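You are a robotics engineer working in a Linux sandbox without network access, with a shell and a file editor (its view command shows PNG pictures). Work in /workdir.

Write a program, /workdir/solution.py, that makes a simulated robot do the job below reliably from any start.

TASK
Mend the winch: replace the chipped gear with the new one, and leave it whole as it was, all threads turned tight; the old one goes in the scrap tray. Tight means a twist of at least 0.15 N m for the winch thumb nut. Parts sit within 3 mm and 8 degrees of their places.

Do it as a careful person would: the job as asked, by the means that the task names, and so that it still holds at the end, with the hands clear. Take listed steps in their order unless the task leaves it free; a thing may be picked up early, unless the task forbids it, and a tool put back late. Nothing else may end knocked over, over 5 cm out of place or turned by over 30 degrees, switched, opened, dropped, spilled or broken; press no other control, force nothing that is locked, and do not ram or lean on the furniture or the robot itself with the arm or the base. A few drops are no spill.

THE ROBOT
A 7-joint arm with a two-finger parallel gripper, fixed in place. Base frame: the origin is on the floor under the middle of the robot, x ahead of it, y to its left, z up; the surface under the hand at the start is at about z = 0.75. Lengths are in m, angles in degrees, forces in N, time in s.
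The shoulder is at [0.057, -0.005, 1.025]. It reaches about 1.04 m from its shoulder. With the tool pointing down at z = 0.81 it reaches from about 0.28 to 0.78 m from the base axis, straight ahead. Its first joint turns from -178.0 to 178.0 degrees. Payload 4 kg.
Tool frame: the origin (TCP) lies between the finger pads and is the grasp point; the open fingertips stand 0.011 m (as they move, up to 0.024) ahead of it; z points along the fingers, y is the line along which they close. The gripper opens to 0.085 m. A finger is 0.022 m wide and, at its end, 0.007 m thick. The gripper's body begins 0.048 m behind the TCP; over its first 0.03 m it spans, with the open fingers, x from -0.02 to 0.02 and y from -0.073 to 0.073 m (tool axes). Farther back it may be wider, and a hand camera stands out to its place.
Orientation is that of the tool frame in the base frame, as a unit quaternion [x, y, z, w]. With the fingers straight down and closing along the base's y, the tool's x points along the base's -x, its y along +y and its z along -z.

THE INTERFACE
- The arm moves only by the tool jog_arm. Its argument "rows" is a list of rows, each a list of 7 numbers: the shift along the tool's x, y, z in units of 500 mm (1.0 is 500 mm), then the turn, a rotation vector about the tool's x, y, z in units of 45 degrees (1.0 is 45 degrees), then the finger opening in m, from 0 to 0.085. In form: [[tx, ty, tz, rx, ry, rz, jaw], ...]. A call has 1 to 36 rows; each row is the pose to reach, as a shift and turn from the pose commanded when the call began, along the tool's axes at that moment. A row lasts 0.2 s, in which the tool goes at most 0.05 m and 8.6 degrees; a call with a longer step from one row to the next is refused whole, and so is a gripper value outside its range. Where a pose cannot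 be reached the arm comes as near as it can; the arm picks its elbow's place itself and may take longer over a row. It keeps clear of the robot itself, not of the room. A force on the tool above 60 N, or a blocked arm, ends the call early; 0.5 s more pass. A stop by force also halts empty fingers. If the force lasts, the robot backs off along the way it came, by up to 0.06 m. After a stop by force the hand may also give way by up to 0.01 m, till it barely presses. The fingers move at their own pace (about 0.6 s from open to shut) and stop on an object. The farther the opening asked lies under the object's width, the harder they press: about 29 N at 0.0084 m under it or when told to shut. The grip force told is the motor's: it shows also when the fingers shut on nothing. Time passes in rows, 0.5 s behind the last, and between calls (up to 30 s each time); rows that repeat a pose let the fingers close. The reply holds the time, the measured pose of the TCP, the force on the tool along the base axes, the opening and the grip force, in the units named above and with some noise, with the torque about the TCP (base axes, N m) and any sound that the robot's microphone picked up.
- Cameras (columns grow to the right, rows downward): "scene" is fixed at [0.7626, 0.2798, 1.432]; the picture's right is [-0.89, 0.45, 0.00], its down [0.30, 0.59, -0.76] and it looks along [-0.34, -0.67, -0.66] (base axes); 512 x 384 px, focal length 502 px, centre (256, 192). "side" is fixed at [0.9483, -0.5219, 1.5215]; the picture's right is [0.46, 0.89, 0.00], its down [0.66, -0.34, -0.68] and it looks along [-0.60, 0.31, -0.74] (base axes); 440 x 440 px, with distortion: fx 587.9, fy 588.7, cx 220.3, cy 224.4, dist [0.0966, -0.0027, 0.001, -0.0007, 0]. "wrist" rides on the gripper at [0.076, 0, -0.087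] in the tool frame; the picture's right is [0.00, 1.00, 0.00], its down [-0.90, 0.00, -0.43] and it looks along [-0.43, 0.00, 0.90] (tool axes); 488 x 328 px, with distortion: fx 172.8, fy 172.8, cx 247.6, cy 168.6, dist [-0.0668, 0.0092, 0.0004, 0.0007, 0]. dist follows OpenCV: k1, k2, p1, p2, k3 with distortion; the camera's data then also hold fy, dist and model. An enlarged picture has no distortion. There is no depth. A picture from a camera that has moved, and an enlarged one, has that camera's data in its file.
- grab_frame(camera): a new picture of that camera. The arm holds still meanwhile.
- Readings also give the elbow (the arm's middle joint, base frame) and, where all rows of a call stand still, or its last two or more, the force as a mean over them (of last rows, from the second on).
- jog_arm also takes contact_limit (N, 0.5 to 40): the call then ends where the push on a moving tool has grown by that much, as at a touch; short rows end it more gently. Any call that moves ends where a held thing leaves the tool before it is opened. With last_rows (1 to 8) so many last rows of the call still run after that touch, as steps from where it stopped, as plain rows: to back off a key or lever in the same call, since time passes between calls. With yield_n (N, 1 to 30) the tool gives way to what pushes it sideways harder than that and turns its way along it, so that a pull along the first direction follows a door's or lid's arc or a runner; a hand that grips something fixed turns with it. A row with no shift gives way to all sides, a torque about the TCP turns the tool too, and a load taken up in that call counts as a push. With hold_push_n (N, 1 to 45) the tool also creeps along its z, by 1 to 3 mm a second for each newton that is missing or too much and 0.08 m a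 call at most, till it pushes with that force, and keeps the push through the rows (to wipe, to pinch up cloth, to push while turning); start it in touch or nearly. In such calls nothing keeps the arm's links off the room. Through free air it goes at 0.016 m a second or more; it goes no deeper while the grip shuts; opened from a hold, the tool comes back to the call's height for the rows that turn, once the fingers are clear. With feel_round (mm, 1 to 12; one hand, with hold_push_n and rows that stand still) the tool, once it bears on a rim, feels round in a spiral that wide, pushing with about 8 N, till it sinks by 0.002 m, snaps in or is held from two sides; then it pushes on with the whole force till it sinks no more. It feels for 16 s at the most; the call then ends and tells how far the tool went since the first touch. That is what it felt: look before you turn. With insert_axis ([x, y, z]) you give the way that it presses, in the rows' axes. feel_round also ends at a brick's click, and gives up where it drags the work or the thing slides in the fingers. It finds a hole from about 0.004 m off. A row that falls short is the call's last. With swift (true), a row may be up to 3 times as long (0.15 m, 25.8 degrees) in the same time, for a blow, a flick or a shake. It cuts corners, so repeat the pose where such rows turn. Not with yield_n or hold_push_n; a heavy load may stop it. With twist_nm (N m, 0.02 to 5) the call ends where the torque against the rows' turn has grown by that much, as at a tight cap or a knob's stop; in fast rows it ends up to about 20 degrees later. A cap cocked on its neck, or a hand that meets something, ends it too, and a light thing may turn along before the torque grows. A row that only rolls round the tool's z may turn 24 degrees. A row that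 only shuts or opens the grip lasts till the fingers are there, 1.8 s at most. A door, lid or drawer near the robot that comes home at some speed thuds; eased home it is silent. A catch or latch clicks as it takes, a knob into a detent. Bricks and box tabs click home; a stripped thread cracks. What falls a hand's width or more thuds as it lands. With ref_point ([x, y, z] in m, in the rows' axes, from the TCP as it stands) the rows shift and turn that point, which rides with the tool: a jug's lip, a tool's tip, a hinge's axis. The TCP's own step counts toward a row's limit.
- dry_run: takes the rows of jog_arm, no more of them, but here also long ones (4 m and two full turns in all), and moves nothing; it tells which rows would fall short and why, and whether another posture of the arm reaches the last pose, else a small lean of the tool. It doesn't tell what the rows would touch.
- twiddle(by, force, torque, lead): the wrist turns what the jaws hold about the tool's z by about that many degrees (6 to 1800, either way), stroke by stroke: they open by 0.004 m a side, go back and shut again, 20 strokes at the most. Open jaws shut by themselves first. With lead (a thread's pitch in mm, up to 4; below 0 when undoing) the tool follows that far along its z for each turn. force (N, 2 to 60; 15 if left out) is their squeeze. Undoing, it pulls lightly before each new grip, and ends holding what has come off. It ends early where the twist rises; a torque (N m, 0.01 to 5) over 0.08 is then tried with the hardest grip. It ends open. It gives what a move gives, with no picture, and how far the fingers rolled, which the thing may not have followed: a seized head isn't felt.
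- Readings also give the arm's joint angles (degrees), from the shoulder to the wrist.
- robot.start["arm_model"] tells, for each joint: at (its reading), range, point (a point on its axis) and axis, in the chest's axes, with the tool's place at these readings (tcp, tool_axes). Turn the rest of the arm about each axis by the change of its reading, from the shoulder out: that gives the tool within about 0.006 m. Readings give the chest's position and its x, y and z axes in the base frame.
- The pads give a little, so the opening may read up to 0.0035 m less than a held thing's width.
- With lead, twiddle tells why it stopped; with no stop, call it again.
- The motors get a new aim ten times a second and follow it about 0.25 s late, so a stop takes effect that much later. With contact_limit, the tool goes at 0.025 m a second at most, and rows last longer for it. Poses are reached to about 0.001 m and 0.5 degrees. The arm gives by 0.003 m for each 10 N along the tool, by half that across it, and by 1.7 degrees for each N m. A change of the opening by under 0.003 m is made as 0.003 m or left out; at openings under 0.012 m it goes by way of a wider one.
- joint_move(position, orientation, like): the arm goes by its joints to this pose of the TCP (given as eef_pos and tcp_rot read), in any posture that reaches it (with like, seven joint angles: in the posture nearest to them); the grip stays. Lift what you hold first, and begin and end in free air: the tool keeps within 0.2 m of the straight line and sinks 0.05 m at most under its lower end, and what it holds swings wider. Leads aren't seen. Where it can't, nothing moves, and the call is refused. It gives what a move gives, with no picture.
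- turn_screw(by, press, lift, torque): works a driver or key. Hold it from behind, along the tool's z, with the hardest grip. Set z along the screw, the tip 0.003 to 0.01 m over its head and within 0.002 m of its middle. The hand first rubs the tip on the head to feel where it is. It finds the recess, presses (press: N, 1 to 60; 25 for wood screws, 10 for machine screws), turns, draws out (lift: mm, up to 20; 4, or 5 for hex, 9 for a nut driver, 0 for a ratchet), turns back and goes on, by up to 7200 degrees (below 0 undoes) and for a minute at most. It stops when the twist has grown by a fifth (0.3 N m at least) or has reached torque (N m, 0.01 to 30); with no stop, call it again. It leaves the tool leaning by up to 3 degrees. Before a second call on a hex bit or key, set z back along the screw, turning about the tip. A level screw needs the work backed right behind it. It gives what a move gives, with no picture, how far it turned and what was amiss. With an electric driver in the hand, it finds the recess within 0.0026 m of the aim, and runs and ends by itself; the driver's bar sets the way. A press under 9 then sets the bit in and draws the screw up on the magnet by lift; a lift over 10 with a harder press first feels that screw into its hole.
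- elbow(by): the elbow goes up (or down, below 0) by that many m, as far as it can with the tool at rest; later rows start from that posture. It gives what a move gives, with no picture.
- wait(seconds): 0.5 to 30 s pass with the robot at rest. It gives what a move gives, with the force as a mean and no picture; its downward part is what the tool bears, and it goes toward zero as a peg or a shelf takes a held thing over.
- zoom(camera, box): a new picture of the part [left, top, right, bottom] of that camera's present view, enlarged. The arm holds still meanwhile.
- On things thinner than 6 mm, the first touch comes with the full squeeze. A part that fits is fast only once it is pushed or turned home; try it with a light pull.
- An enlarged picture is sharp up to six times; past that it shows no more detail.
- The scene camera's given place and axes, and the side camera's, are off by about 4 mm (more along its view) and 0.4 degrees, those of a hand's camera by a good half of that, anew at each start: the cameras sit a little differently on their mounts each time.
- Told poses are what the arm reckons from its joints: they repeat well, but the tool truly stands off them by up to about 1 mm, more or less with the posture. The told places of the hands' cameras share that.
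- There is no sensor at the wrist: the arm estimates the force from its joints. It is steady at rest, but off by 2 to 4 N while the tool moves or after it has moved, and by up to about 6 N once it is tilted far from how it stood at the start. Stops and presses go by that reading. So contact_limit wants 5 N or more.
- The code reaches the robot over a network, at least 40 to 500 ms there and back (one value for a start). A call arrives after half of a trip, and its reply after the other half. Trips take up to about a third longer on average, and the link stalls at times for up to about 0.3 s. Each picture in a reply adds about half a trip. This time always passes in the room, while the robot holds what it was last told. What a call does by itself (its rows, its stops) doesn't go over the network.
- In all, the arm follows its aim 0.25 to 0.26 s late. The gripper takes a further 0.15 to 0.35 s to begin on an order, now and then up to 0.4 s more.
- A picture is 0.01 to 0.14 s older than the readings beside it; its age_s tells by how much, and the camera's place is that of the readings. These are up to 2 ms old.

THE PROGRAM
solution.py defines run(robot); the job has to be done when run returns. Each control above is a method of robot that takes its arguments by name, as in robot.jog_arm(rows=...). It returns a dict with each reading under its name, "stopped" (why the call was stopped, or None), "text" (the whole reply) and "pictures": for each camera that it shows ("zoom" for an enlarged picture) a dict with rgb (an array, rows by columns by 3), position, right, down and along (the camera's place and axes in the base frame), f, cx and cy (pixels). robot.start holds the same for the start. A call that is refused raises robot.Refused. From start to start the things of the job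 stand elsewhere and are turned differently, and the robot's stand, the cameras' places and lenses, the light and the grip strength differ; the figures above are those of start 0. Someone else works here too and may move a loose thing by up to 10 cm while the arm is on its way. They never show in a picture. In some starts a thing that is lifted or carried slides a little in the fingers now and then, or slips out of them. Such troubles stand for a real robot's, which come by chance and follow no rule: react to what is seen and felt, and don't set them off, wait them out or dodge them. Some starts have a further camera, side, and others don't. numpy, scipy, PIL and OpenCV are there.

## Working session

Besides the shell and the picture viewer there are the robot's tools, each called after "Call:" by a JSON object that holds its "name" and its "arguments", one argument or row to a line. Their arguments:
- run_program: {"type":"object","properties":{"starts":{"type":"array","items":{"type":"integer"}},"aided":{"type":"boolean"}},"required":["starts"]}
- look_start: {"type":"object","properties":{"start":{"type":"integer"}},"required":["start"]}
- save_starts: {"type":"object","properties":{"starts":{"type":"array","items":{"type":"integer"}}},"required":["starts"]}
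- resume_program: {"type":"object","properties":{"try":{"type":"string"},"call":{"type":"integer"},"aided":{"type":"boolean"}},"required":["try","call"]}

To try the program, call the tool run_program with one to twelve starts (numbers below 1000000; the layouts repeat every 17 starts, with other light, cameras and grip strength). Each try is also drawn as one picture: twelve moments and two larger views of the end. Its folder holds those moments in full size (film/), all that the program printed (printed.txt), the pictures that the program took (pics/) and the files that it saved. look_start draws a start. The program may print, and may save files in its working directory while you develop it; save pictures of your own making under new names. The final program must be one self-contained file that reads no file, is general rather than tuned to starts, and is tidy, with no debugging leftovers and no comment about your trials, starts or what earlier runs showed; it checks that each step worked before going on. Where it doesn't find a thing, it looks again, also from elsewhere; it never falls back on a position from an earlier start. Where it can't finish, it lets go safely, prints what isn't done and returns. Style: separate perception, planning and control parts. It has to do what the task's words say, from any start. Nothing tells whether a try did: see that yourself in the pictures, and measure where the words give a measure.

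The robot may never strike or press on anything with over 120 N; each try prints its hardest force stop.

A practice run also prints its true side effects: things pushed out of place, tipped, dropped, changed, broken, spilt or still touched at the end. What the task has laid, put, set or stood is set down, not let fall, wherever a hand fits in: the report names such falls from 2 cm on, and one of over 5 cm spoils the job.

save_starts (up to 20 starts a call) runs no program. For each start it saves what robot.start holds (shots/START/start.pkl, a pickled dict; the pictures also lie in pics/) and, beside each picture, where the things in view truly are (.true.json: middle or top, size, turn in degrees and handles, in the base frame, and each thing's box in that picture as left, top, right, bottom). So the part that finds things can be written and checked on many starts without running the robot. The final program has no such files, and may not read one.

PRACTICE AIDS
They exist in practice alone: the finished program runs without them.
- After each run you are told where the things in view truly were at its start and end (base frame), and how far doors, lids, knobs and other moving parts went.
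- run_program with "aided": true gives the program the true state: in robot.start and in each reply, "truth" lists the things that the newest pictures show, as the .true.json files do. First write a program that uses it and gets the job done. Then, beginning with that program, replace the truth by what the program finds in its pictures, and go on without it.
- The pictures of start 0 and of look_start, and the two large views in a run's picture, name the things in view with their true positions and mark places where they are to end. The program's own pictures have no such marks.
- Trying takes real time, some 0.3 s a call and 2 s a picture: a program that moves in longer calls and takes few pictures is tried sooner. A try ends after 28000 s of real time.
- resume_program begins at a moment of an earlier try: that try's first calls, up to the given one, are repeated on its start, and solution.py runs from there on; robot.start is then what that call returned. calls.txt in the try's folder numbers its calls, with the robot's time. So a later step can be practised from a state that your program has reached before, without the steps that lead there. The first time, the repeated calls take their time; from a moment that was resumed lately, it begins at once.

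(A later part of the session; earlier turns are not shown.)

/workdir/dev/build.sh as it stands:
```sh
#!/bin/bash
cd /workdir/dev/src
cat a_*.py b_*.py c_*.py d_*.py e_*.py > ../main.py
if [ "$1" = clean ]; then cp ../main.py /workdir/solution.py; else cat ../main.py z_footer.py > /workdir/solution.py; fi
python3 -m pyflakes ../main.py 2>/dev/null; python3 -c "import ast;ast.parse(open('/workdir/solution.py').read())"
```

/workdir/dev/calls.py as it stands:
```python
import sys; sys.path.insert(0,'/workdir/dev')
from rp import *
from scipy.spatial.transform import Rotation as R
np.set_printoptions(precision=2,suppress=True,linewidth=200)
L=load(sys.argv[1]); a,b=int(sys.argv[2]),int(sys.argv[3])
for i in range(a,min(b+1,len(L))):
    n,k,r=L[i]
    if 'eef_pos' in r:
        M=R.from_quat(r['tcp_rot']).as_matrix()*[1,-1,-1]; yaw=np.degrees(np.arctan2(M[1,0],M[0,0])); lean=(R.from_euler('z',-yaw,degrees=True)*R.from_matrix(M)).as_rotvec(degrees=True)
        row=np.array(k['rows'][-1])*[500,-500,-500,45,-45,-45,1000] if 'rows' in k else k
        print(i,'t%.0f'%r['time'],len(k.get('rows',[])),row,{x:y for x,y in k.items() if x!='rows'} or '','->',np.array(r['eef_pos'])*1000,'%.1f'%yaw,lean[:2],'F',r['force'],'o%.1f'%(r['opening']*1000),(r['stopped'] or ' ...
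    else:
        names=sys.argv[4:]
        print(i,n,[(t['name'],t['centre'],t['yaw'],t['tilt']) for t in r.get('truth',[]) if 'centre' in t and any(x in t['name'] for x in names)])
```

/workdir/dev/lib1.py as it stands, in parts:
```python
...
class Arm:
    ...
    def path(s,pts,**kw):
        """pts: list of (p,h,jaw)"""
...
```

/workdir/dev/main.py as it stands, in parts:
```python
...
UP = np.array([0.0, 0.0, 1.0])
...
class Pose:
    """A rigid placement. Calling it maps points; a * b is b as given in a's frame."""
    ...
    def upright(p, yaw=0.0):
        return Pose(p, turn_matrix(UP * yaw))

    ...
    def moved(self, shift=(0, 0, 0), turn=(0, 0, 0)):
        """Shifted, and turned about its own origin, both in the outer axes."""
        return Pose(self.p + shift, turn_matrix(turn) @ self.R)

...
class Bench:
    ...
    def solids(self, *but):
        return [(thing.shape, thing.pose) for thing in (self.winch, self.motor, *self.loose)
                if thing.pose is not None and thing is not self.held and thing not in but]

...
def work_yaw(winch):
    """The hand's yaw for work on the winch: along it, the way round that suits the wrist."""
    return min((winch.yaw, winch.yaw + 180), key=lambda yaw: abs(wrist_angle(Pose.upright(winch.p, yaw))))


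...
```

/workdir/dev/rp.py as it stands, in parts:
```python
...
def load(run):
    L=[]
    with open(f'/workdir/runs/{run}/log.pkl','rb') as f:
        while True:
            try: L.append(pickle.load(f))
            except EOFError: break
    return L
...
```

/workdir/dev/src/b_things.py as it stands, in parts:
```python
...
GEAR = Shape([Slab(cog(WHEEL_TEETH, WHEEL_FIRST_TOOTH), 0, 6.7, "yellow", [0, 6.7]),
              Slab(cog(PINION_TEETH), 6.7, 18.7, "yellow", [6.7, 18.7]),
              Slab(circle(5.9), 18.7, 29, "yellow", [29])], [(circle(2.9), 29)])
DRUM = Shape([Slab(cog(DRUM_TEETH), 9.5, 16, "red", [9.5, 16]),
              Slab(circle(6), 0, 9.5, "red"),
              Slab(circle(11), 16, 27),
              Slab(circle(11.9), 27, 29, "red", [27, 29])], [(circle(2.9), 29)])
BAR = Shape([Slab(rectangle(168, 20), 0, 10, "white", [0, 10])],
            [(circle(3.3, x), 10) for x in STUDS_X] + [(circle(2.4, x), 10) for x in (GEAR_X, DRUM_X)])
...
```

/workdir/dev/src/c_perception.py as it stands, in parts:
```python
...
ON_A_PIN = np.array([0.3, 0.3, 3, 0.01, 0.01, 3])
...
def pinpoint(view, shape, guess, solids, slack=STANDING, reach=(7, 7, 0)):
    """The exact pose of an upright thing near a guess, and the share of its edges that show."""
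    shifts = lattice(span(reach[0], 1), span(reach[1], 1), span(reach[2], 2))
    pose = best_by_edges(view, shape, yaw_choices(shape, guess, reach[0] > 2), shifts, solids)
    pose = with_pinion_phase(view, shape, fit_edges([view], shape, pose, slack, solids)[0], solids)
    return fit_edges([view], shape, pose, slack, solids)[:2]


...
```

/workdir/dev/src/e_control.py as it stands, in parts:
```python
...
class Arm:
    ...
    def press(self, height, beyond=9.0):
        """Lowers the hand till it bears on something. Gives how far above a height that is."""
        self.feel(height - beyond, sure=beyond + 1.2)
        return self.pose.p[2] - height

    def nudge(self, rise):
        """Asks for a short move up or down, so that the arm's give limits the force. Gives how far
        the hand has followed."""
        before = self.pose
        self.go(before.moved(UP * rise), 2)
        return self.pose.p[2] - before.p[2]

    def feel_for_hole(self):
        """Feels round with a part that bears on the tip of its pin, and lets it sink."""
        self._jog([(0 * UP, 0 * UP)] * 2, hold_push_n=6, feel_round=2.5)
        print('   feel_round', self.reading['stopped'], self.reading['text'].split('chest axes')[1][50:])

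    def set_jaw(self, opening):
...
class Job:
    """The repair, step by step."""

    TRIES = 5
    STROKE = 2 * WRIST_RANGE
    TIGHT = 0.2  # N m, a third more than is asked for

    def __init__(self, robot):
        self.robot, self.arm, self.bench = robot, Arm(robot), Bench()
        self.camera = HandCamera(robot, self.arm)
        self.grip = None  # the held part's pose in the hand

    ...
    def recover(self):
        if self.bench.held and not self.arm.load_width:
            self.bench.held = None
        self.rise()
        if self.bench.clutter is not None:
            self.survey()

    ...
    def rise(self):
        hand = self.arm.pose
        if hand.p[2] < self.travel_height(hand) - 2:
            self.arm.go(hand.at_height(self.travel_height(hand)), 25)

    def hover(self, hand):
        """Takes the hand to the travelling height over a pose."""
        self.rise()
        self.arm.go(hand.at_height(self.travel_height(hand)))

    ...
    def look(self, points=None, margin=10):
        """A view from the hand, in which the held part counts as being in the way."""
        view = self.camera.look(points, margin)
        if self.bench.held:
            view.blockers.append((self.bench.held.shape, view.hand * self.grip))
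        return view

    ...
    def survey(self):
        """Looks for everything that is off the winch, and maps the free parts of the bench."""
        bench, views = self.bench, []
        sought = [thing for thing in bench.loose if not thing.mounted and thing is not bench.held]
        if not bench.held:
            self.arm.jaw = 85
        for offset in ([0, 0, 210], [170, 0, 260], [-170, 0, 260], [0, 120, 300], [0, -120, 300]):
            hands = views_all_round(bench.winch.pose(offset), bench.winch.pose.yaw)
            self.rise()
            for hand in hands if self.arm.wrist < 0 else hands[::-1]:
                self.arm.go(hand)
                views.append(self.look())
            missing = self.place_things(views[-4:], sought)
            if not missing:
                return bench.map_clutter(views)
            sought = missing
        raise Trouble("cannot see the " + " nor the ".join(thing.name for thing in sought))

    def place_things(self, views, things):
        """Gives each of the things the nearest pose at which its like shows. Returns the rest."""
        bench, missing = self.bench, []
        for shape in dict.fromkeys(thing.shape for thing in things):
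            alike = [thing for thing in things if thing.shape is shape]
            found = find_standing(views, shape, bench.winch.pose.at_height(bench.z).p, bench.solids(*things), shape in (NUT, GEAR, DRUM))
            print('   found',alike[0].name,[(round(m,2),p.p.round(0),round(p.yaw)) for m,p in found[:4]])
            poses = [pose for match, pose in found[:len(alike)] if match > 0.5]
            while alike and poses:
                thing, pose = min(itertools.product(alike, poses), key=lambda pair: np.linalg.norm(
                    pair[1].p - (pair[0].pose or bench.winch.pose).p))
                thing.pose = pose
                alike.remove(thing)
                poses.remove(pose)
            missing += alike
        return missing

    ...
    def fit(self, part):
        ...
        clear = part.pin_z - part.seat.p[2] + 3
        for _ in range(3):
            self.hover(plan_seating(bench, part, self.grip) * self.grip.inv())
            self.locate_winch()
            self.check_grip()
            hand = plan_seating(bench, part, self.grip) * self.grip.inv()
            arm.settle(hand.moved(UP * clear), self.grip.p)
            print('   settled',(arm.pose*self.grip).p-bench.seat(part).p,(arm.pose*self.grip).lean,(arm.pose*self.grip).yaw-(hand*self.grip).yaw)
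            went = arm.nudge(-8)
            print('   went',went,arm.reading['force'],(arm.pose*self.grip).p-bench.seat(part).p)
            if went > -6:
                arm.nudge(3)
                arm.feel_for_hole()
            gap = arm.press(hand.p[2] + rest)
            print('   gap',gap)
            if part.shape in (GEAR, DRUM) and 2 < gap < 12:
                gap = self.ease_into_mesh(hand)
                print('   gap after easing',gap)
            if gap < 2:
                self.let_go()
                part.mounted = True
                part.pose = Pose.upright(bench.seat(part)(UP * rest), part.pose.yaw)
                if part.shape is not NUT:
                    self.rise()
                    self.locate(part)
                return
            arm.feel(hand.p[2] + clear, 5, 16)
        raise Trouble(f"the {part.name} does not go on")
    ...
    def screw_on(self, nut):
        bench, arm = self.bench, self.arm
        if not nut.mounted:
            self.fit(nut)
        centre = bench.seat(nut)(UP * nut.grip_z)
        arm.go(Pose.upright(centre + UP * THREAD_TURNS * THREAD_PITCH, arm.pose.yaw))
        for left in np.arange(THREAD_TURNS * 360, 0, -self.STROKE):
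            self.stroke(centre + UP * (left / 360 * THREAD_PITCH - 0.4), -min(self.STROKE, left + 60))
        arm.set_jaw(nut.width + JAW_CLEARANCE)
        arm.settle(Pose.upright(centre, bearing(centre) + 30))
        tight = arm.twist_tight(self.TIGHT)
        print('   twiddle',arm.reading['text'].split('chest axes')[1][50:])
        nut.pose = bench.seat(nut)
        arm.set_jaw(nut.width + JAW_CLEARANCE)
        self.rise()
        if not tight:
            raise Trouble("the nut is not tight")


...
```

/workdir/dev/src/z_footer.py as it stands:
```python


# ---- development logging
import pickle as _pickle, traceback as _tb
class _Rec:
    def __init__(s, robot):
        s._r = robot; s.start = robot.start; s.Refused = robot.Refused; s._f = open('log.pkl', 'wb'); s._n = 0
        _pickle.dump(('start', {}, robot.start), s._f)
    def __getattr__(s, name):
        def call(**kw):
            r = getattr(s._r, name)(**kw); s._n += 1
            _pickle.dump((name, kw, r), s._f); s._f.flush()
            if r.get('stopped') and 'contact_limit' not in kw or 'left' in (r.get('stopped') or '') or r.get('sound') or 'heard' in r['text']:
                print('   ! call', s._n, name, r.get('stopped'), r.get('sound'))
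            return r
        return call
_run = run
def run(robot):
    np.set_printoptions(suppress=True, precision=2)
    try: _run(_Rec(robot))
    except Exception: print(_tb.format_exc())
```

View /workdir/runs/018_start14/film.png

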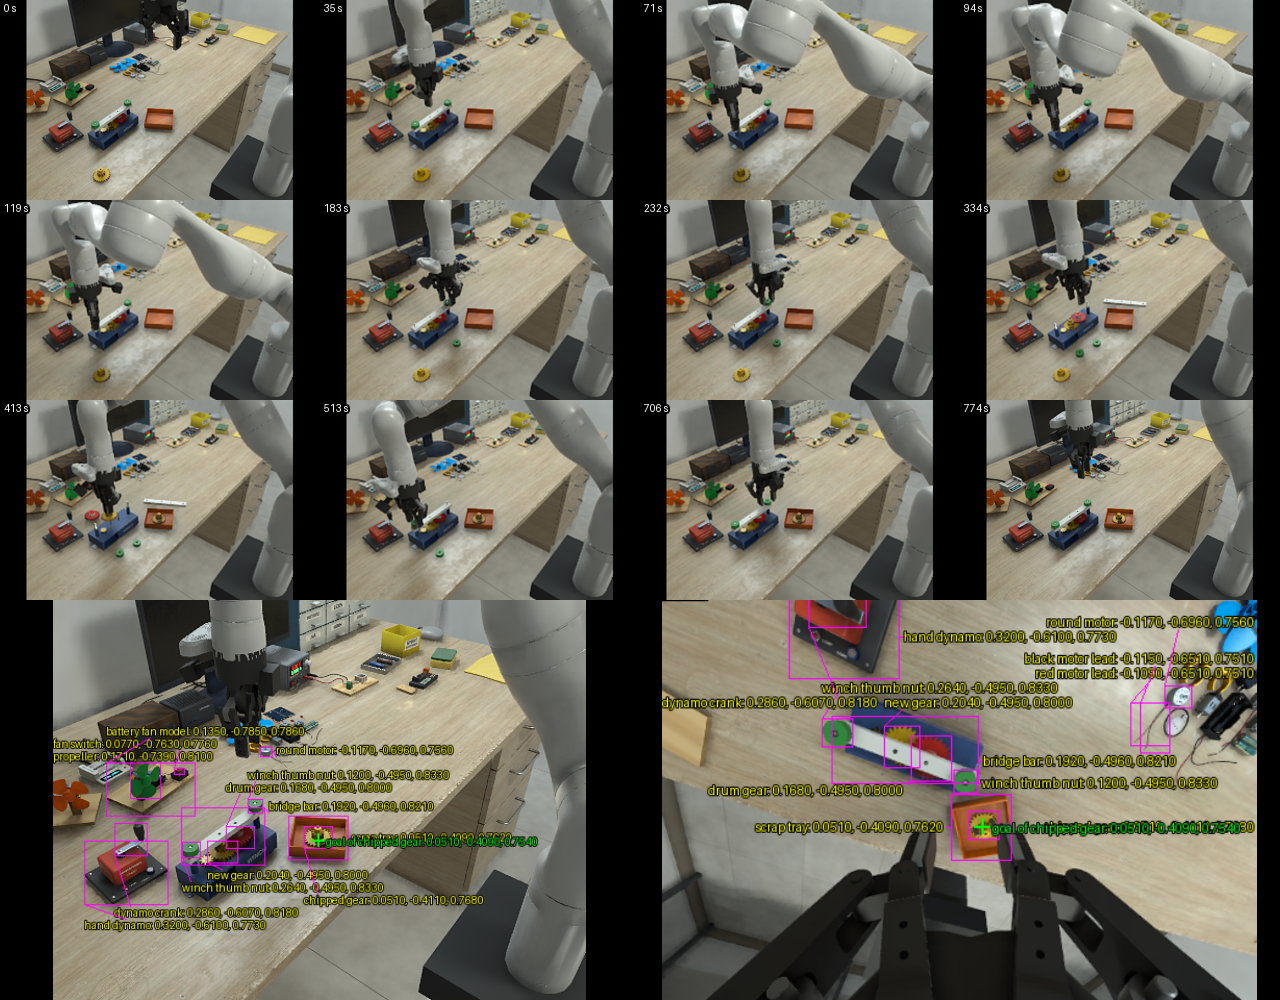

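```bash
cd /workdir; python3 dev/calls.py 018_start3 122 134 bar; python3 - <<'E'
import sys; sys.path.insert(0,'/workdir/dev')
from rp import *
L=load('018_start3')
for i in (129,130,131): print(L[i][2]['text'][:900]); print()
E
python3 dev/calls.py 016_start3 283 306 bar;  python3 dev/calls.py 016_start3 360 376 bar
```

```text
122 t343 1 [ 0.5  -0.28  0.    0.11 -0.11 -0.07 34.  ]  -> [ 192.4 -545.8  890.3] 0.5 [0.   0.11] F [-0.7, -0.1, -1.3] o34.4 
123 t344 1 [-0.   -0.38 -0.3  -0.    0.   -0.   34.  ]  -> [ 193.4 -546.2  889.1] 0.5 [0.   0.11] F [-0.8, -0.1, -1.2] o34.4 
124 t345 1 [-1.    0.03  0.9  -0.    0.   -0.   34.  ]  -> [ 191.8 -546.4  890.4] 0.5 [0.   0.11] F [-0.4, 0.4, -0.7] o34.4 
125 t346 1 [ 0.6   0.21 -0.4   0.    0.   -0.   34.  ]  -> [ 191.9 -546.3  890.4] 0.5 [0.   0.11] F [-0.3, 0.3, -0.6] o34.4 
126 t349 10 [  0.09  -0.   -45.4   -0.     0.    -0.    34.  ] {'contact_limit': 9} -> [ 192.7 -546.4  844.6] 0.5 [0.   0.11] F [-1.9, 0.2, 0.2] o34.4 
127 t350 1 [-0.29  0.22 -2.6  -0.   -0.11 -0.07 34.  ]  -> [ 192.8 -546.6  842.4] 0.5 [0.   0.11] F [-1.5, -0.3, 0.1] o34.4 
128 t351 1 [-0.4   0.42 -0.4  -0.    0.   -0.   34.  ]  -> [ 191.6 -545.1  841.3] 0.5 [0.   0.11] F [-1.3, -0.2, 0.3] o34.4 
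129 t352 1 [ 0.79 -1.09  0.71  0.    0.   -0.   34.  ]  -> [ 192.6 -546.4  842.7] 0.5 [0.   0.11] F [-1.3, 0.5, -0.5] o34.4 
130 t354 1 [0. 0. 0. 0. 0. 0. 0.]  -> [ 192.5 -546.3  842.5] -0.1 [-0.    0.11] F [-1.3, 0.7, -0.3] o19.9 
131 t355 6 [-0.05 -0.   27.    0.    0.    0.    0.  ] {'contact_limit': 16} -> [ 192.6 -546.4  862.2] -0.1 [-0.11  0.11] F [0.3, 0.0, -0.7] o0.0 stopped in row 5: the held thing left th
132 t356 2 [-0.06 -0.06 28.1  -0.    0.    0.    0.  ]  -> [ 192.4 -546.5  890. ] -0.1 [-0.    0.11] F [-1.1, 0.0, -1.3] o0.0 
133 t359 8 [ -9.91 -16.41  69.98  -0.06  -0.1   60.5   85.  ]  -> [ 182.9 -562.8  959.9] 60.7 [-0.14  0.21] F [-1.2, -0.8, -0.5] o84.8 
134 zoom [('bridge bar', [0.192, -0.545, 0.821], -180.0, 0)]
time: 352.2
eef_pos: [0.1926, -0.5464, 0.8427]
tcp_rot: [1.0, 0.004, -0.001, 0.0]
force: [-1.3, 0.5, -0.5]
torque: [-0.12, -0.22, -0.09]
opening: 0.0344
grasp_force: 0.1
joint angles: [-101.0, 56.0, -51.4, 76.4, 44.4, 68.3, 46.5]
elbow: [-0.0143, -0.338, 1.2639]
joints allow a turn about the tool's z of: [290.0, -140.0]
chest position: [0.0001, -0.0, 1.0247]
chest axes: [[1.0, 0.0, 0.0], [0.0, 1.0, 0.0], [0.0, 0.0, 1.0]]

time: 353.8
eef_pos: [0.1925, -0.5463, 0.8425]
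tcp_rot: [1.0, -0.001, -0.001, 0.0]
force: [-1.3, 0.7, -0.3]
mean force: [-1.27, 0.59, -0.37]
torque: [-0.12, -0.25, -0.16]
opening: 0.0199
grasp_force: 37.1
joint angles: [-101.0, 55.9, -51.3, 76.4, 44.3, 68.3, 46.0]
elbow: [-0.0141, -0.3381, 1.2649]
joints allow a turn about the tool's z of: [290.0, -140.0]
chest position: [0.0001, -0.0, 1.0247]
chest axes: [[1.0, 0.0, 0.0], [0.0, 1.0, 0.0], [0.0, 0.0, 1.0]]

time: 355.3
eef_pos: [0.1926, -0.5464, 0.8622]
tcp_rot: [1.0, -0.001, -0.001, 0.001]
force: [0.3, 0.0, -0.7]
torque: [-0.01, -0.03, -0.1]
opening: 0.0
grasp_force: 27.3
joint angles: [-101.1, 54.4, -51.9, 75.2, 43.0, 70.3, 47.0]
elbow: [-0.013, -0.3321, 1.274]
joints allow a turn about the tool's z of: [290.0, -140.0]
chest position: [0.0001, -0.0, 1.0247]
chest axes: [[1.0, 0.0, 0.0], [0.0, 1.0, 0.0], [0.0, 0.0, 1.0]]
stopped in row 5: the held thing left the tool; the commanded pose is now the measured one

283 zoom [('bridge bar', [0.193, -0.547, 0.868], -180.0, 1)]
284 zoom [('bridge bar', [0.193, -0.547, 0.868], -180.0, 1)]
285 t608 2 [ -0.34   0.35 -16.18  -0.03  -0.03  -0.06   0.  ]  -> [ 193.2 -546.5  873.6] 0.1 [ 0.11 -0.  ] F [-0.2, -1.3, 0.0] o19.9 
286 t609 1 [-0.64 -0.43 -8.28 -0.03 -0.03 -0.06  0.  ]  -> [ 192.  -547.4  865.6] 0.1 [ 0.11 -0.  ] F [0.0, -1.5, -0.2] o19.9 
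287 t610 1 [ 0.56  0.48 -0.28 -0.03 -0.03 -0.06  0.  ]  -> [ 192.  -547.4  865.8] 0.1 [ 0.11 -0.  ] F [0.1, -1.5, -0.2] o19.9 
288 t611 1 [ 0.56  0.48 -0.48 -0.03 -0.03 -0.06  0.  ]  -> [ 193.  -546.7  864.8] 0.1 [ 0.11 -0.  ] F [-0.9, -1.3, 0.3] o19.9 
289 t613 16 [ -0.44  -0.27 -30.48  -0.03  -0.03  -0.06   0.  ] {'contact_limit': 7.0} -> [ 192.8 -546.6  864.3] 0.1 [ 0.11 -0.  ] F [-0.7, -0.9, -0.1] o19.9 stopped in row 4: the force on the tool 
290 t616 15 [ -0.24  -0.37 -29.98  -0.03  -0.03  -0.06   0.  ] {'contact_limit': 7.0} -> [ 192.8 -546.3  842.8] 0.1 [ 0.11 -0.  ] F [-0.3, -1.5, 1.5] o19.9 stopped in row 14: the force on the tool
291 t618 5 [-0.24 -0.63 -8.48 -0.03 -0.03 -0.06  0.  ] {'contact_limit': 7.0} -> [ 192.8 -546.3  842.8] 0.1 [ 0.11 -0.  ] F [-0.6, -1.7, 1.0] o19.9 stopped in row 4: the force on the tool 
292 t620 5 [ 0.    0.05 22.52  0.    0.   -0.    0.  ] {'contact_limit': 16} -> [ 192.7 -546.5  864.3] 0.1 [ 0.23 -0.  ] F [-2.0, 0.8, -0.7] o19.9 
293 t621 2 [ 0.    0.1  26.01 -0.   -0.    0.    0.  ]  -> [ 193.1 -547.1  891.2] -0.2 [ 0.12 -0.23] F [-1.0, 0.2, -1.6] o19.9 
294 t624 8 [ -9.72 -16.64  69.11   0.02   0.27  60.63   0.  ]  -> [ 182.7 -563.3  959.7] 60.4 [-0.12 -0.2 ] F [-1.2, -1.2, 0.0] o19.9 
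295 zoom [('bridge bar', [0.183, -0.563, 0.938], -120.0, 0)]
296 t628 12 [ 19.71  19.44   0.51  -0.07   0.25 -90.02   0.  ]  -> [ 175.7 -536.6  960.7] -29.5 [-0.36  0.02] F [-1.3, -1.1, -1.4] o19.9 
297 zoom [('bridge bar', [0.176, -0.536, 0.939], 150.0, 0)]
298 t631 12 [ 19.85  19.93  -0.33   0.3    0.27 -90.06   0.  ]  -> [ 202.9 -529.   960.6] -119.7 [-0.  0.] F [-0.6, -0.4, -1.6] o19.9 
299 zoom [('bridge bar', [0.203, -0.529, 0.939], 60.0, 0)]
300 t635 12 [ 20.05  19.99  -0.36   0.     0.   -89.86   0.  ]  -> [ 210.7 -557.2  960.4] 150.8 [-0.25  0.05] F [-0.9, -0.3, -0.4] o19.9 
301 zoom [('bridge bar', [0.21, -0.556, 0.938], -29.0, 0)]
302 t640 18 [ 13.94   0.11 -46.71   0.04  -0.37 139.49   0.  ]  -> [ 198.4 -550.5  912.5] -70.3 [-0.25 -0.04] F [-1.2, -0.6, 0.2] o19.9 
303 t643 9 [ -5.36  -4.19 -22.21   0.34  -0.1   70.36   0.  ]  -> [ 192.3 -546.1  890.9] 0.5 [ 0.11 -0.  ] F [-1.8, -0.5, -0.6] o19.9 
304 zoom [('bridge bar', [0.192, -0.545, 0.866], -180.0, 1)]
305 zoom [('bridge bar', [0.192, -0.545, 0.866], -180.0, 1)]
306 t646 1 [  0.85  -0.41 -12.78  -0.02   2.12  -0.4    0.  ]  -> [ 192.8 -546.6  878. ] -0.2 [0.11 2.18] F [-0.1, -0.7, 0.0] o19.9 
360 t729 1 [ 0.13 -0.37 -7.57 -0.01 -0.19 -0.21  0.  ]  -> [ 193.7 -547.   871.1] 0.2 [0.13 5.73] F [-1.4, -0.6, -0.6] o19.9 
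361 t730 1 [ 0.47  0.35 -0.1  -0.01 -0.08 -0.21  0.  ]  -> [ 194.2 -547.2  871. ] -0.2 [0.1  5.16] F [-1.4, -0.6, -0.9] o19.9 
362 t731 1 [-0.04  0.55 -0.05 -0.03  0.49  0.25  0.  ]  -> [ 194.  -546.9  870.9] 0.4 [0.25 5.96] F [-1.3, -0.4, -0.9] o19.9 
363 t735 16 [  3.37   0.11 -30.76  -0.12  -0.31  -0.33   0.  ] {'contact_limit': 7.0} -> [ 194.3 -546.4  846.7] 0.1 [0.01 5.39] F [-0.2, 0.1, 0.4] o19.9 stopped in row 16: the force on the tool
364 t737 4 [ 0.49 -0.25 -6.73  0.1   0.27 -0.09  0.  ] {'contact_limit': 7.0} -> [ 194.4 -546.4  846.7] -0.1 [-0.01  5.62] F [0.0, 0.3, 0.3] o19.9 stopped in row 4: the force on the tool 
365 t739 5 [-2.37 -0.   24.14  0.   -0.   -0.    0.  ] {'contact_limit': 16} -> [ 194.8 -546.2  870.6] -0.1 [-0.01  5.62] F [-0.7, 0.1, -2.3] o19.9 
366 t740 1 [-2.28 -0.   23.17 -0.   -0.    0.    0.  ]  -> [ 194.6 -546.9  894.8] -0.2 [-0.01  5.62] F [-0.3, -0.6, -1.0] o19.9 
367 t741 1 [-0.36  0.25 -0.92  0.08  0.04  0.26  0.  ]  -> [ 194.6 -546.5  893.2] -0.2 [-0.01  5.62] F [0.0, -0.5, -0.6] o19.9 
368 zoom [('bridge bar', [0.192, -0.546, 0.865], 180.0, 1)]
369 zoom [('bridge bar', [0.192, -0.546, 0.865], 180.0, 1)]
370 t743 1 [  1.46  -0.41 -11.3    0.09   2.2    0.25   0.  ]  -> [ 194.4 -547.   881.5] 0.3 [0.02 8.02] F [-0.3, -1.0, -0.1] o19.9 
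371 t744 1 [ 1.61  0.08 -7.53  0.12 -0.21 -0.32  0.  ]  -> [ 195.1 -546.6  874.8] -0.1 [0.57 7.91] F [-1.4, -1.4, -0.1] o19.9 
372 t745 1 [-0.02 -0.32 -0.99 -0.48 -0.09  0.1   0.  ]  -> [ 195.  -546.2  873.6] -0.2 [-0.02  8.02] F [-1.4, -1.5, -0.2] o19.9 
373 t746 1 [-0.08 -0.71  0.21  0.08 -0.21  0.26  0.  ]  -> [ 194.5 -547.1  873.4] 0.3 [-0.09  7.57] F [-1.3, -1.3, -0.9] o19.9 
374 t748 16 [  4.47   0.23 -30.26   0.24   0.25  -0.31   0.  ] {'contact_limit': 7.0} -> [ 195.  -547.2  864.3] 0.3 [-0.09  7.57] F [-0.6, -0.8, -0.4] o0.0 stopped in row 5: the held thing left th
375 t749 2 [-3.43 -0.04 25.78 -0.    0.   -0.    0.  ]  -> [ 194.7 -547.4  890.8] 0.3 [-0.21  7.57] F [0.2, -1.1, -0.6] o0.0 
376 t752 9 [-20.66 -16.6   67.15  -3.78  -6.97  59.97  85.  ]  -> [ 183.4 -563.1  959.7] 60.4 [ 0.18 -0.37] F [-1.0, -1.2, -0.7] o85.3 
```

```bash
cd /workdir; python3 - <<'E'
p='dev/src/e_control.py'; s=open(p).read()
old=s[s.index("            went = arm.nudge(-8)\n"):s.index("            if part.shape in (GEAR, DRUM) and 2 < gap")]
new='''            gap = arm.press(hand.p[2] + rest)
            print('   gap',gap)
            if gap + rest > clear - 7:
                arm.feel_for_hole()
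                gap = arm.press(hand.p[2] + rest)
                print('   gap after feeling',gap)
'''
s=s.replace(old,new)
s=s.replace('''        print('   feel_round', self.reading['stopped'], self.reading['text'].split('chest axes')[1][50:])\n''','')
s=s.replace('''        if self.bench.held and not self.arm.load_width:
            self.bench.held = None
        self.rise()
''','''        lost = None
        if self.bench.held and not self.arm.load_width:
            lost, self.bench.held = self.bench.held, None
        self.rise()
        if lost:
            self.arm.jaw = 85
            seat = self.bench.seat(lost)
            self.hover(Pose.upright(seat(UP * lost.grip_z), work_yaw(self.bench.winch.pose)))
            view = self.look(seat(lost.shape.corners), 20)
            pose, share = pinpoint(view, lost.shape, seat.moved(UP * 4), self.bench.solids(lost), ON_A_PIN, (0, 0, 6))
            print('   on pin?', pose.p - seat.p, share)
            if share > 0.7:
                lost.pose, lost.mounted = pose, True
                return
''')
s=s.replace("TRIES = 5","TRIES = 3").replace("match > 0.5]","match > (0.5 if shape is BAR else 0.6)]")
s=s.replace("for offset in ([0, 0, 210], [170, 0, 260], [-170, 0, 260], [0, 120, 300], [0, -120, 300]):","for offset in ([0, 0, 210],):")
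s=s.replace("[(round(m,2),p.p.round(0),round(p.yaw)) for m,p in found[:4]]","[(round(float(m),2),*p.p[:2].round(0).tolist()) for m,p in found[:3]]")
s=s.replace("arm.reading['text'].split('chest axes')[1][50:])","arm.reading['text'].split('chest axes')[1][53:].replace('\\n','; '))")
open(p,'w').write(s)
p='dev/src/b_things.py'; s=open(p).read()
open(p,'w').write(s)
p='dev/src/z_footer.py'; s=open(p).read()
s=s.replace("if r.get('stopped') and 'contact_limit' not in kw or","if r.get('stopped') and not {'contact_limit','feel_round','by'} & set(kw) or")
s=s.replace("    try: _run(_Rec(robot))\n    except Exception: print(_tb.format_exc())","""    import io, contextlib
    buf = io.StringIO()
    with contextlib.redirect_stdout(buf):
        try: _run(_Rec(robot))
        except Exception: print(_tb.format_exc())
    open('full.txt', 'w').write(buf.getvalue())
    print('\\n'.join(l for l in buf.getvalue().splitlines() if not l.startswith(('   ', 'Done')) or l.startswith(('   !', '    '))))""")
open(p,'w').write(s)
E
dev/build.sh
```

```text
(no output)
```

Call:
{"name": "run_program", "arguments": {
  "starts": [0,1,2,5,8,9,10,11],
  "aided": true
}}

```text
start 0: the program ran to its end; ended at 778 s after 358 calls; force stops 0; side effects: none; picture: runs/019_start0/film.png
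truly, at the start (base frame, m): new gear middle [0.656, -0.175, 0.764], turned -7.0 degrees; drum gear middle [0.575, -0.337, 0.8], turned -135.0 degrees; bridge bar middle [0.592, -0.32, 0.821], turned -135.0 degrees; winch thumb nut middle [0.643, -0.269, 0.833], turned -135.0 degrees; winch thumb nut middle [0.541, -0.371, 0.833], turned -135.0 degrees; chipped gear middle [0.6, -0.312, 0.8], turned -135.0 degrees; scrap tray top [0.442, -0.472, 0.754], turned 56.0 degrees; scrap tray middle [0.442, -0.472, 0.762], turned 56.0 degrees; dynamo crank middle [0.738, -0.332, 0.818], turned to 0.0 degrees (shut 0.0, open 360.0)
truly, at the end (base frame, m): new gear middle [0.6, -0.312, 0.8], turned -14.0 degrees; drum gear middle [0.575, -0.337, 0.8], turned 68.0 degrees; bridge bar middle [0.593, -0.32, 0.821], turned -135.0 degrees; winch thumb nut middle [0.643, -0.269, 0.833], turned -6.0 degrees; winch thumb nut middle [0.541, -0.371, 0.833], turned -35.0 degrees; chipped gear middle [0.442, -0.473, 0.768], turned -135.0 degrees; scrap tray top [0.442, -0.472, 0.754], turned 56.0 degrees; dynamo crank middle [0.738, -0.332, 0.818], turned to 0.0 degrees (shut 0.0, open 360.0); scrap tray middle [0.442, -0.472, 0.762], turned 56.0 degrees; propeller middle [0.75, -0.508, 0.81], turned -127.0 degrees; hand dynamo middle [0.764, -0.311, 0.773], turned -140.0 degrees; fan switch middle [0.7, -0.591, 0.776], turned to -14.0 degrees (shut -14.0, open 14.0); battery fan model middle [0.757, -0.566, 0.786], turned -127.0 degrees; red motor lead middle [0.49, -0.644, 0.751]; black motor lead middle [0.485, -0.647, 0.751]; double-a battery middle [0.756, -0.592, 0.768], turned 143.0 degrees
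truly, parts that move: dynamo crank turns from 0 (shut) to 360 (open) degrees: 0 at the start, 0 to 0 on the way, 0 at the end; fan switch turns from -14 (shut) to 14 (open) degrees: -14 at the start, -14 to -14 on the way, -14 at the end; fan second spring slides from 0 (shut) to 9 (open) mm: 8.4 at the start, 8.4 to 8.4 on the way, 8.4 at the end
The winch is mended.

start 1: the program ran to its end; ended at 426 s after 173 calls; force stops 0; side effects: winch drum on the floor; picture: runs/019_start1/film.png
truly, at the start (base frame, m): new gear middle [0.4, -0.546, 0.764], turned 118.0 degrees; drum gear middle [0.268, -0.645, 0.8], turned -180.0 degrees; bridge bar middle [0.292, -0.645, 0.821], turned -180.0 degrees; winch thumb nut middle [0.364, -0.645, 0.833], turned -180.0 degrees; winch thumb nut middle [0.22, -0.645, 0.833], turned -180.0 degrees; chipped gear middle [0.304, -0.645, 0.8], turned -180.0 degrees; scrap tray top [0.076, -0.648, 0.754], turned -6.0 degrees
truly, at the end (base frame, m): new gear middle [0.4, -0.546, 0.764], turned 118.0 degrees; drum gear middle [1.579, 0.808, 0.014], turned 101.0 degrees; bridge bar middle [0.068, -0.544, 0.755], turned -180.0 degrees; winch thumb nut middle [0.29, -0.542, 0.757], turned -55.0 degrees; winch thumb nut middle [0.212, -0.543, 0.757], turned -43.0 degrees; chipped gear middle [0.304, -0.645, 0.8], turned -180.0 degrees; scrap tray top [0.076, -0.648, 0.754], turned -6.0 degrees; dynamo crank middle [0.387, -0.757, 0.818], turned to 0.0 degrees (shut 0.0, open 360.0); hand dynamo middle [0.42, -0.76, 0.773], turned 175.0 degrees; propeller middle [0.271, -0.889, 0.81], turned -172.0 degrees; scrap tray middle [0.076, -0.648, 0.762], turned -6.0 degrees; fan switch middle [0.177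, -0.913, 0.776], turned to -14.0 degrees (shut -14.0, open 14.0); battery fan model middle [0.235, -0.935, 0.786], turned -172.0 degrees; propeller middle [0.391, -0.958, 0.812], turned 138.0 degrees; double-a battery middle [0.23, -0.948, 0.768], turned -82.0 degrees; double-a battery middle [0.216, -0.954, 0.768], turned 98.0 degrees
truly, parts that move: dynamo crank turns from 0 (shut) to 360 (open) degrees: 0 at the start, 0 to 0 on the way, 0 at the end; fan switch turns from -14 (shut) to 14 (open) degrees: -14 at the start, -14 to -14 on the way, -14 at the end; lamp head turns from 0 (shut) to 60 (open) degrees: -0 at the start, -0 to -0 on the way, -0 at the end; fan second spring slides from 0 (shut) to 9 (open) mm: 8.4 at the start, 8.4 to 8.4 on the way, 8.4 at the end
   ! call 154 jog_arm stopped in row 1: the held thing left the tool; the commanded pose is now the measured one None
Trouble while trying to take off the drum gear: the part has slipped out of the fingers
   ! call 155 jog_arm None None
Trouble while trying to take off the drum gear: cannot see the drum gear
Trouble while trying to take off the drum gear: cannot see the drum gear
Not done: take off the drum gear; put the chipped gear in the scrap tray; fit the new gear; fit the drum gear; fit the bridge bar; screw the thumb nut on tight; screw the thumb nut on tight

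start 2: the program ran to its end; ended at 818 s after 378 calls; force stops 0; side effects: none; picture: runs/019_start2/film.png
truly, at the start (base frame, m): new gear middle [0.164, -0.541, 0.764], turned 108.0 degrees; drum gear middle [0.168, -0.645, 0.8], turned 180.0 degrees; bridge bar middle [0.192, -0.645, 0.821], turned 180.0 degrees; winch thumb nut middle [0.264, -0.645, 0.833], turned 180.0 degrees; winch thumb nut middle [0.12, -0.645, 0.833], turned 180.0 degrees; chipped gear middle [0.204, -0.645, 0.8], turned 180.0 degrees; scrap tray top [0.011, -0.575, 0.754], turned 22.0 degrees; scrap tray middle [0.011, -0.575, 0.762], turned 22.0 degrees
truly, at the end (base frame, m): new gear middle [0.204, -0.645, 0.8], turned 107.0 degrees; drum gear middle [0.168, -0.645, 0.8], turned 167.0 degrees; bridge bar middle [0.192, -0.646, 0.821], turned -180.0 degrees; winch thumb nut middle [0.264, -0.645, 0.833], turned -131.0 degrees; winch thumb nut middle [0.12, -0.645, 0.833], turned -58.0 degrees; chipped gear middle [0.011, -0.577, 0.768], turned -180.0 degrees; scrap tray top [0.011, -0.575, 0.754], turned 22.0 degrees; scrap tray middle [0.011, -0.575, 0.762], turned 22.0 degrees; dynamo crank middle [0.286, -0.757, 0.818], turned to 0.0 degrees (shut 0.0, open 360.0); hand dynamo middle [0.32, -0.76, 0.773], turned 175.0 degrees; fan switch middle [0.077, -0.913, 0.776], turned to -14.0 degrees (shut -14.0, open 14.0); battery fan model middle [0.135, -0.935, 0.786], turned -172.0 degrees; red motor lead middle [-0.11, -0.801, 0.751]; black motor lead middle [-0.115, -0.801, 0.751]; round motor middle [-0.117, -0.846, 0.756], turned 180.0 degrees; large pulley middle [-0.145, -0.815, 0.751], turned 167.0 degrees
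truly, parts that move: dynamo crank turns from 0 (shut) to 360 (open) degrees: 0 at the start, 0 to 0 on the way, 0 at the end; fan switch turns from -14 (shut) to 14 (open) degrees: -14 at the start, -14 to -14 on the way, -14 at the end; lamp head turns from 0 (shut) to 60 (open) degrees: -0 at the start, -0 to -0 on the way, -0 at the end; fan second spring slides from 0 (shut) to 9 (open) mm: 8.4 at the start, 8.4 to 8.4 on the way, 8.4 at the end
The winch is mended.

start 5: the program ran to its end; ended at 864 s after 358 calls; force stops 0; side effects: none; picture: runs/019_start5/film.png
truly, at the start (base frame, m): new gear middle [0.18, -0.492, 0.764], turned -164.0 degrees; drum gear middle [0.218, -0.595, 0.8], turned -180.0 degrees; bridge bar middle [0.242, -0.595, 0.821], turned -180.0 degrees; winch thumb nut middle [0.314, -0.595, 0.833], turned -180.0 degrees; winch thumb nut middle [0.17, -0.595, 0.833], turned -180.0 degrees; chipped gear middle [0.254, -0.595, 0.8], turned -180.0 degrees; scrap tray top [0.037, -0.51, 0.754], turned 154.0 degrees; scrap tray middle [0.037, -0.51, 0.762], turned 154.0 degrees
truly, at the end (base frame, m): new gear middle [0.254, -0.595, 0.8], turned -164.0 degrees; drum gear middle [0.218, -0.595, 0.8], turned -7.0 degrees; bridge bar middle [0.242, -0.596, 0.821], turned 180.0 degrees; winch thumb nut middle [0.314, -0.595, 0.833], turned -85.0 degrees; winch thumb nut middle [0.17, -0.595, 0.833], turned -49.0 degrees; chipped gear middle [0.038, -0.511, 0.768], turned -180.0 degrees; scrap tray top [0.037, -0.51, 0.754], turned 154.0 degrees; dynamo crank middle [0.337, -0.707, 0.818], turned to 0.0 degrees (shut 0.0, open 360.0); scrap tray middle [0.037, -0.51, 0.762], turned 154.0 degrees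; propeller middle [0.221, -0.839, 0.81], turned -172.0 degrees; hand dynamo middle [0.37, -0.71, 0.773], turned 175.0 degrees; fan switch middle [0.127, -0.863, 0.776], turned to -14.0 degrees (shut -14.0, open 14.0); fan second spring middle [0.162, -0.876, 0.768], slid to 0.0084 (shut 0.0, open 0.009); battery fan model middle [0.185, -0.885, 0.786], turned -172.0 degrees; black motor lead middle [-0.065, -0.751, 0.751]; round motor middle [-0.066, -0.796, 0.756], turned -180.0 degrees
truly, parts that move: dynamo crank turns from 0 (shut) to 360 (open) degrees: 0 at the start, 0 to 0 on the way, 0 at the end; fan switch turns from -14 (shut) to 14 (open) degrees: -14 at the start, -14 to -14 on the way, -14 at the end; lamp head turns from 0 (shut) to 60 (open) degrees: -0 at the start, -0 to -0 on the way, -0 at the end; fan second spring slides from 0 (shut) to 9 (open) mm: 8.4 at the start, 8.4 to 8.4 on the way, 8.4 at the end
The winch is mended.

start 8: the program ran to its end; ended at 789 s after 350 calls; force stops 0; side effects: none; picture: runs/019_start8/film.png
truly, at the start (base frame, m): new gear middle [0.254, -0.397, 0.764], turned -63.0 degrees; drum gear middle [0.318, -0.545, 0.8], turned 180.0 degrees; bridge bar middle [0.342, -0.545, 0.821], turned 180.0 degrees; winch thumb nut middle [0.414, -0.545, 0.833], turned 180.0 degrees; winch thumb nut middle [0.27, -0.545, 0.833], turned 180.0 degrees; chipped gear middle [0.354, -0.545, 0.8], turned 180.0 degrees; scrap tray top [0.138, -0.493, 0.754], turned 176.0 degrees; scrap tray middle [0.138, -0.493, 0.762], turned 176.0 degrees; dynamo crank middle [0.436, -0.657, 0.818], turned to 0.0 degrees (shut 0.0, open 360.0)
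truly, at the end (base frame, m): new gear middle [0.354, -0.545, 0.8], turned -135.0 degrees; drum gear middle [0.318, -0.545, 0.8], turned 162.0 degrees; bridge bar middle [0.342, -0.544, 0.821], turned 180.0 degrees; winch thumb nut middle [0.414, -0.545, 0.833], turned -105.0 degrees; winch thumb nut middle [0.27, -0.545, 0.833], turned -55.0 degrees; chipped gear middle [0.137, -0.491, 0.768], turned -180.0 degrees; scrap tray top [0.138, -0.493, 0.754], turned 176.0 degrees; dynamo crank middle [0.436, -0.657, 0.818], turned to 0.0 degrees (shut 0.0, open 360.0); scrap tray middle [0.138, -0.493, 0.762], turned 176.0 degrees; propeller middle [0.321, -0.789, 0.81], turned -172.0 degrees; hand dynamo middle [0.47, -0.66, 0.773], turned 175.0 degrees; fan switch middle [0.227, -0.813, 0.776], turned to -14.0 degrees (shut -14.0, open 14.0); fan second spring middle [0.262, -0.826, 0.768], slid to 0.0084 (shut 0.0, open 0.009); battery fan model middle [0.285, -0.835, 0.786], turned -172.0 degrees; black motor lead middle [0.035, -0.701, 0.751]; double-a battery middle [0.28, -0.848, 0.768], turned -82.0 degrees
truly, parts that move: dynamo crank turns from 0 (shut) to 360 (open) degrees: 0 at the start, 0 to 0 on the way, 0 at the end; fan switch turns from -14 (shut) to 14 (open) degrees: -14 at the start, -14 to -14 on the way, -14 at the end; fan second spring slides from 0 (shut) to 9 (open) mm: 8.4 at the start, 8.4 to 8.4 on the way, 8.4 at the end; lamp head turns from 0 (shut) to 60 (open) degrees: -0 at the start, -0 to -0 on the way, -0 at the end
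The winch is mended.

start 9: the program ran to its end; ended at 763 s after 357 calls; force stops 0; side effects: none; picture: runs/019_start9/film.png
truly, at the start (base frame, m): new gear middle [0.338, -0.477, 0.764], turned -41.0 degrees; drum gear middle [0.268, -0.595, 0.8], turned 180.0 degrees; bridge bar middle [0.292, -0.595, 0.821], turned 180.0 degrees; winch thumb nut middle [0.364, -0.595, 0.833], turned 180.0 degrees; winch thumb nut middle [0.22, -0.595, 0.833], turned 180.0 degrees; chipped gear middle [0.304, -0.595, 0.8], turned 180.0 degrees; scrap tray top [0.119, -0.615, 0.754], turned 75.0 degrees; scrap tray middle [0.119, -0.615, 0.762], turned 75.0 degrees
truly, at the end (base frame, m): new gear middle [0.304, -0.595, 0.8], turned -88.0 degrees; drum gear middle [0.268, -0.595, 0.8], turned 62.0 degrees; bridge bar middle [0.291, -0.595, 0.821], turned -180.0 degrees; winch thumb nut middle [0.364, -0.595, 0.833], turned -45.0 degrees; winch thumb nut middle [0.22, -0.595, 0.833], turned -56.0 degrees; chipped gear middle [0.124, -0.618, 0.768], turned -180.0 degrees; scrap tray top [0.119, -0.615, 0.754], turned 75.0 degrees; scrap tray middle [0.119, -0.615, 0.762], turned 75.0 degrees; dynamo crank middle [0.386, -0.707, 0.818], turned to 0.0 degrees (shut 0.0, open 360.0); propeller middle [0.271, -0.839, 0.81], turned -172.0 degrees; hand dynamo middle [0.42, -0.71, 0.773], turned 175.0 degrees; fan switch middle [0.177, -0.863, 0.776], turned to -14.0 degrees (shut -14.0, open 14.0); fan second spring middle [0.212, -0.876, 0.768], slid to 0.0084 (shut 0.0, open 0.009); battery fan model middle [0.235, -0.885, 0.786], turned -172.0 degrees; double-a battery middle [0.23, -0.898, 0.768], turned -82.0 degrees; double-a battery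 middle [0.215, -0.904, 0.768], turned 98.0 degrees
truly, parts that move: dynamo crank turns from 0 (shut) to 360 (open) degrees: 0 at the start, 0 to 0 on the way, 0 at the end; fan switch turns from -14 (shut) to 14 (open) degrees: -14 at the start, -14 to -14 on the way, -14 at the end; lamp head turns from 0 (shut) to 60 (open) degrees: -0 at the start, -0 to -0 on the way, -0 at the end; fan second spring slides from 0 (shut) to 9 (open) mm: 8.4 at the start, 8.4 to 8.4 on the way, 8.4 at the end
The winch is mended.

start 10: the program ran to its end; ended at 838 s after 355 calls; force stops 0; side effects: none; picture: runs/019_start10/film.png
truly, at the start (base frame, m): new gear middle [0.359, -0.476, 0.764], turned 121.0 degrees; drum gear middle [0.268, -0.595, 0.8], turned 180.0 degrees; bridge bar middle [0.292, -0.595, 0.821], turned 180.0 degrees; winch thumb nut middle [0.364, -0.595, 0.833], turned 180.0 degrees; winch thumb nut middle [0.22, -0.595, 0.833], turned 180.0 degrees; chipped gear middle [0.304, -0.595, 0.8], turned 180.0 degrees; scrap tray top [0.138, -0.635, 0.754], turned 146.0 degrees
truly, at the end (base frame, m): new gear middle [0.304, -0.595, 0.8], turned 72.0 degrees; drum gear middle [0.268, -0.595, 0.8], turned -180.0 degrees; bridge bar middle [0.292, -0.596, 0.821], turned 180.0 degrees; winch thumb nut middle [0.364, -0.595, 0.833], turned -141.0 degrees; winch thumb nut middle [0.22, -0.595, 0.833], turned -62.0 degrees; chipped gear middle [0.139, -0.634, 0.768], turned 180.0 degrees; scrap tray top [0.138, -0.635, 0.754], turned 146.0 degrees; scrap tray middle [0.138, -0.635, 0.762], turned 146.0 degrees; dynamo crank middle [0.386, -0.707, 0.818], turned to 0.0 degrees (shut 0.0, open 360.0); propeller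 middle [0.271, -0.839, 0.81], turned -172.0 degrees; hand dynamo middle [0.42, -0.71, 0.773], turned 175.0 degrees; fan switch middle [0.177, -0.863, 0.776], turned to -14.0 degrees (shut -14.0, open 14.0); battery fan model middle [0.235, -0.885, 0.786], turned -172.0 degrees; double-a battery middle [0.23, -0.898, 0.768], turned -82.0 degrees; double-a battery middle [0.215, -0.904, 0.768], turned 98.0 degrees; round motor middle [-0.017, -0.796, 0.756], turned 180.0 degrees
truly, parts that move: dynamo crank turns from 0 (shut) to 360 (open) degrees: 0 at the start, 0 to 0 on the way, 0 at the end; fan switch turns from -14 (shut) to 14 (open) degrees: -14 at the start, -14 to -14 on the way, -14 at the end; fan second spring slides from 0 (shut) to 9 (open) mm: 8.4 at the start, 8.4 to 8.4 on the way, 8.4 at the end
The winch is mended.

start 11: the program ran to its end; ended at 953 s after 394 calls; force stops 0; side effects: none; picture: runs/019_start11/film.png
truly, at the start (base frame, m): new gear middle [0.338, -0.533, 0.764], turned 37.0 degrees; drum gear middle [0.168, -0.545, 0.8], turned -180.0 degrees; bridge bar middle [0.192, -0.545, 0.821], turned -180.0 degrees; winch thumb nut middle [0.264, -0.545, 0.833], turned -180.0 degrees; winch thumb nut middle [0.12, -0.545, 0.833], turned -180.0 degrees; chipped gear middle [0.204, -0.545, 0.8], turned -180.0 degrees; scrap tray top [0.052, -0.489, 0.754], turned -141.0 degrees; scrap tray middle [0.052, -0.489, 0.762], turned -141.0 degrees
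truly, at the end (base frame, m): new gear middle [0.204, -0.545, 0.8], turned -16.0 degrees; drum gear middle [0.168, -0.545, 0.8], turned -146.0 degrees; bridge bar middle [0.191, -0.544, 0.821], turned -180.0 degrees; winch thumb nut middle [0.264, -0.545, 0.833], turned -92.0 degrees; winch thumb nut middle [0.12, -0.545, 0.833], turned 39.0 degrees; chipped gear middle [0.052, -0.489, 0.768], turned -180.0 degrees; scrap tray top [0.052, -0.489, 0.754], turned -141.0 degrees; scrap tray middle [0.052, -0.489, 0.762], turned -141.0 degrees; dynamo crank middle [0.287, -0.657, 0.818], turned to 0.0 degrees (shut 0.0, open 360.0); propeller middle [0.171, -0.789, 0.81], turned -172.0 degrees; hand dynamo middle [0.32, -0.66, 0.773], turned 175.0 degrees; fan switch middle [0.077, -0.813, 0.776], turned to -14.0 degrees (shut -14.0, open 14.0); battery fan model middle [0.135, -0.835, 0.786], turned -172.0 degrees; black motor lead middle [-0.115, -0.701, 0.751]; double-a battery middle [0.13, -0.848, 0.768], turned -82.0 degrees; double-a battery middle [0.116, -0.854, 0.768], turned 98.0 degrees
truly, parts that move: dynamo crank turns from 0 (shut) to 360 (open) degrees: 0 at the start, 0 to 0 on the way, 0 at the end; fan switch turns from -14 (shut) to 14 (open) degrees: -14 at the start, -14 to -14 on the way, -14 at the end; fan second spring slides from 0 (shut) to 9 (open) mm: 8.4 at the start, 8.4 to 8.4 on the way, 8.4 at the end
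   ! call 249 jog_arm stopped in row 5: the held thing left the tool; the commanded pose is now the measured one None
Trouble while trying to fit the bridge bar: the part has slipped out of the fingers
The winch is mended.
```

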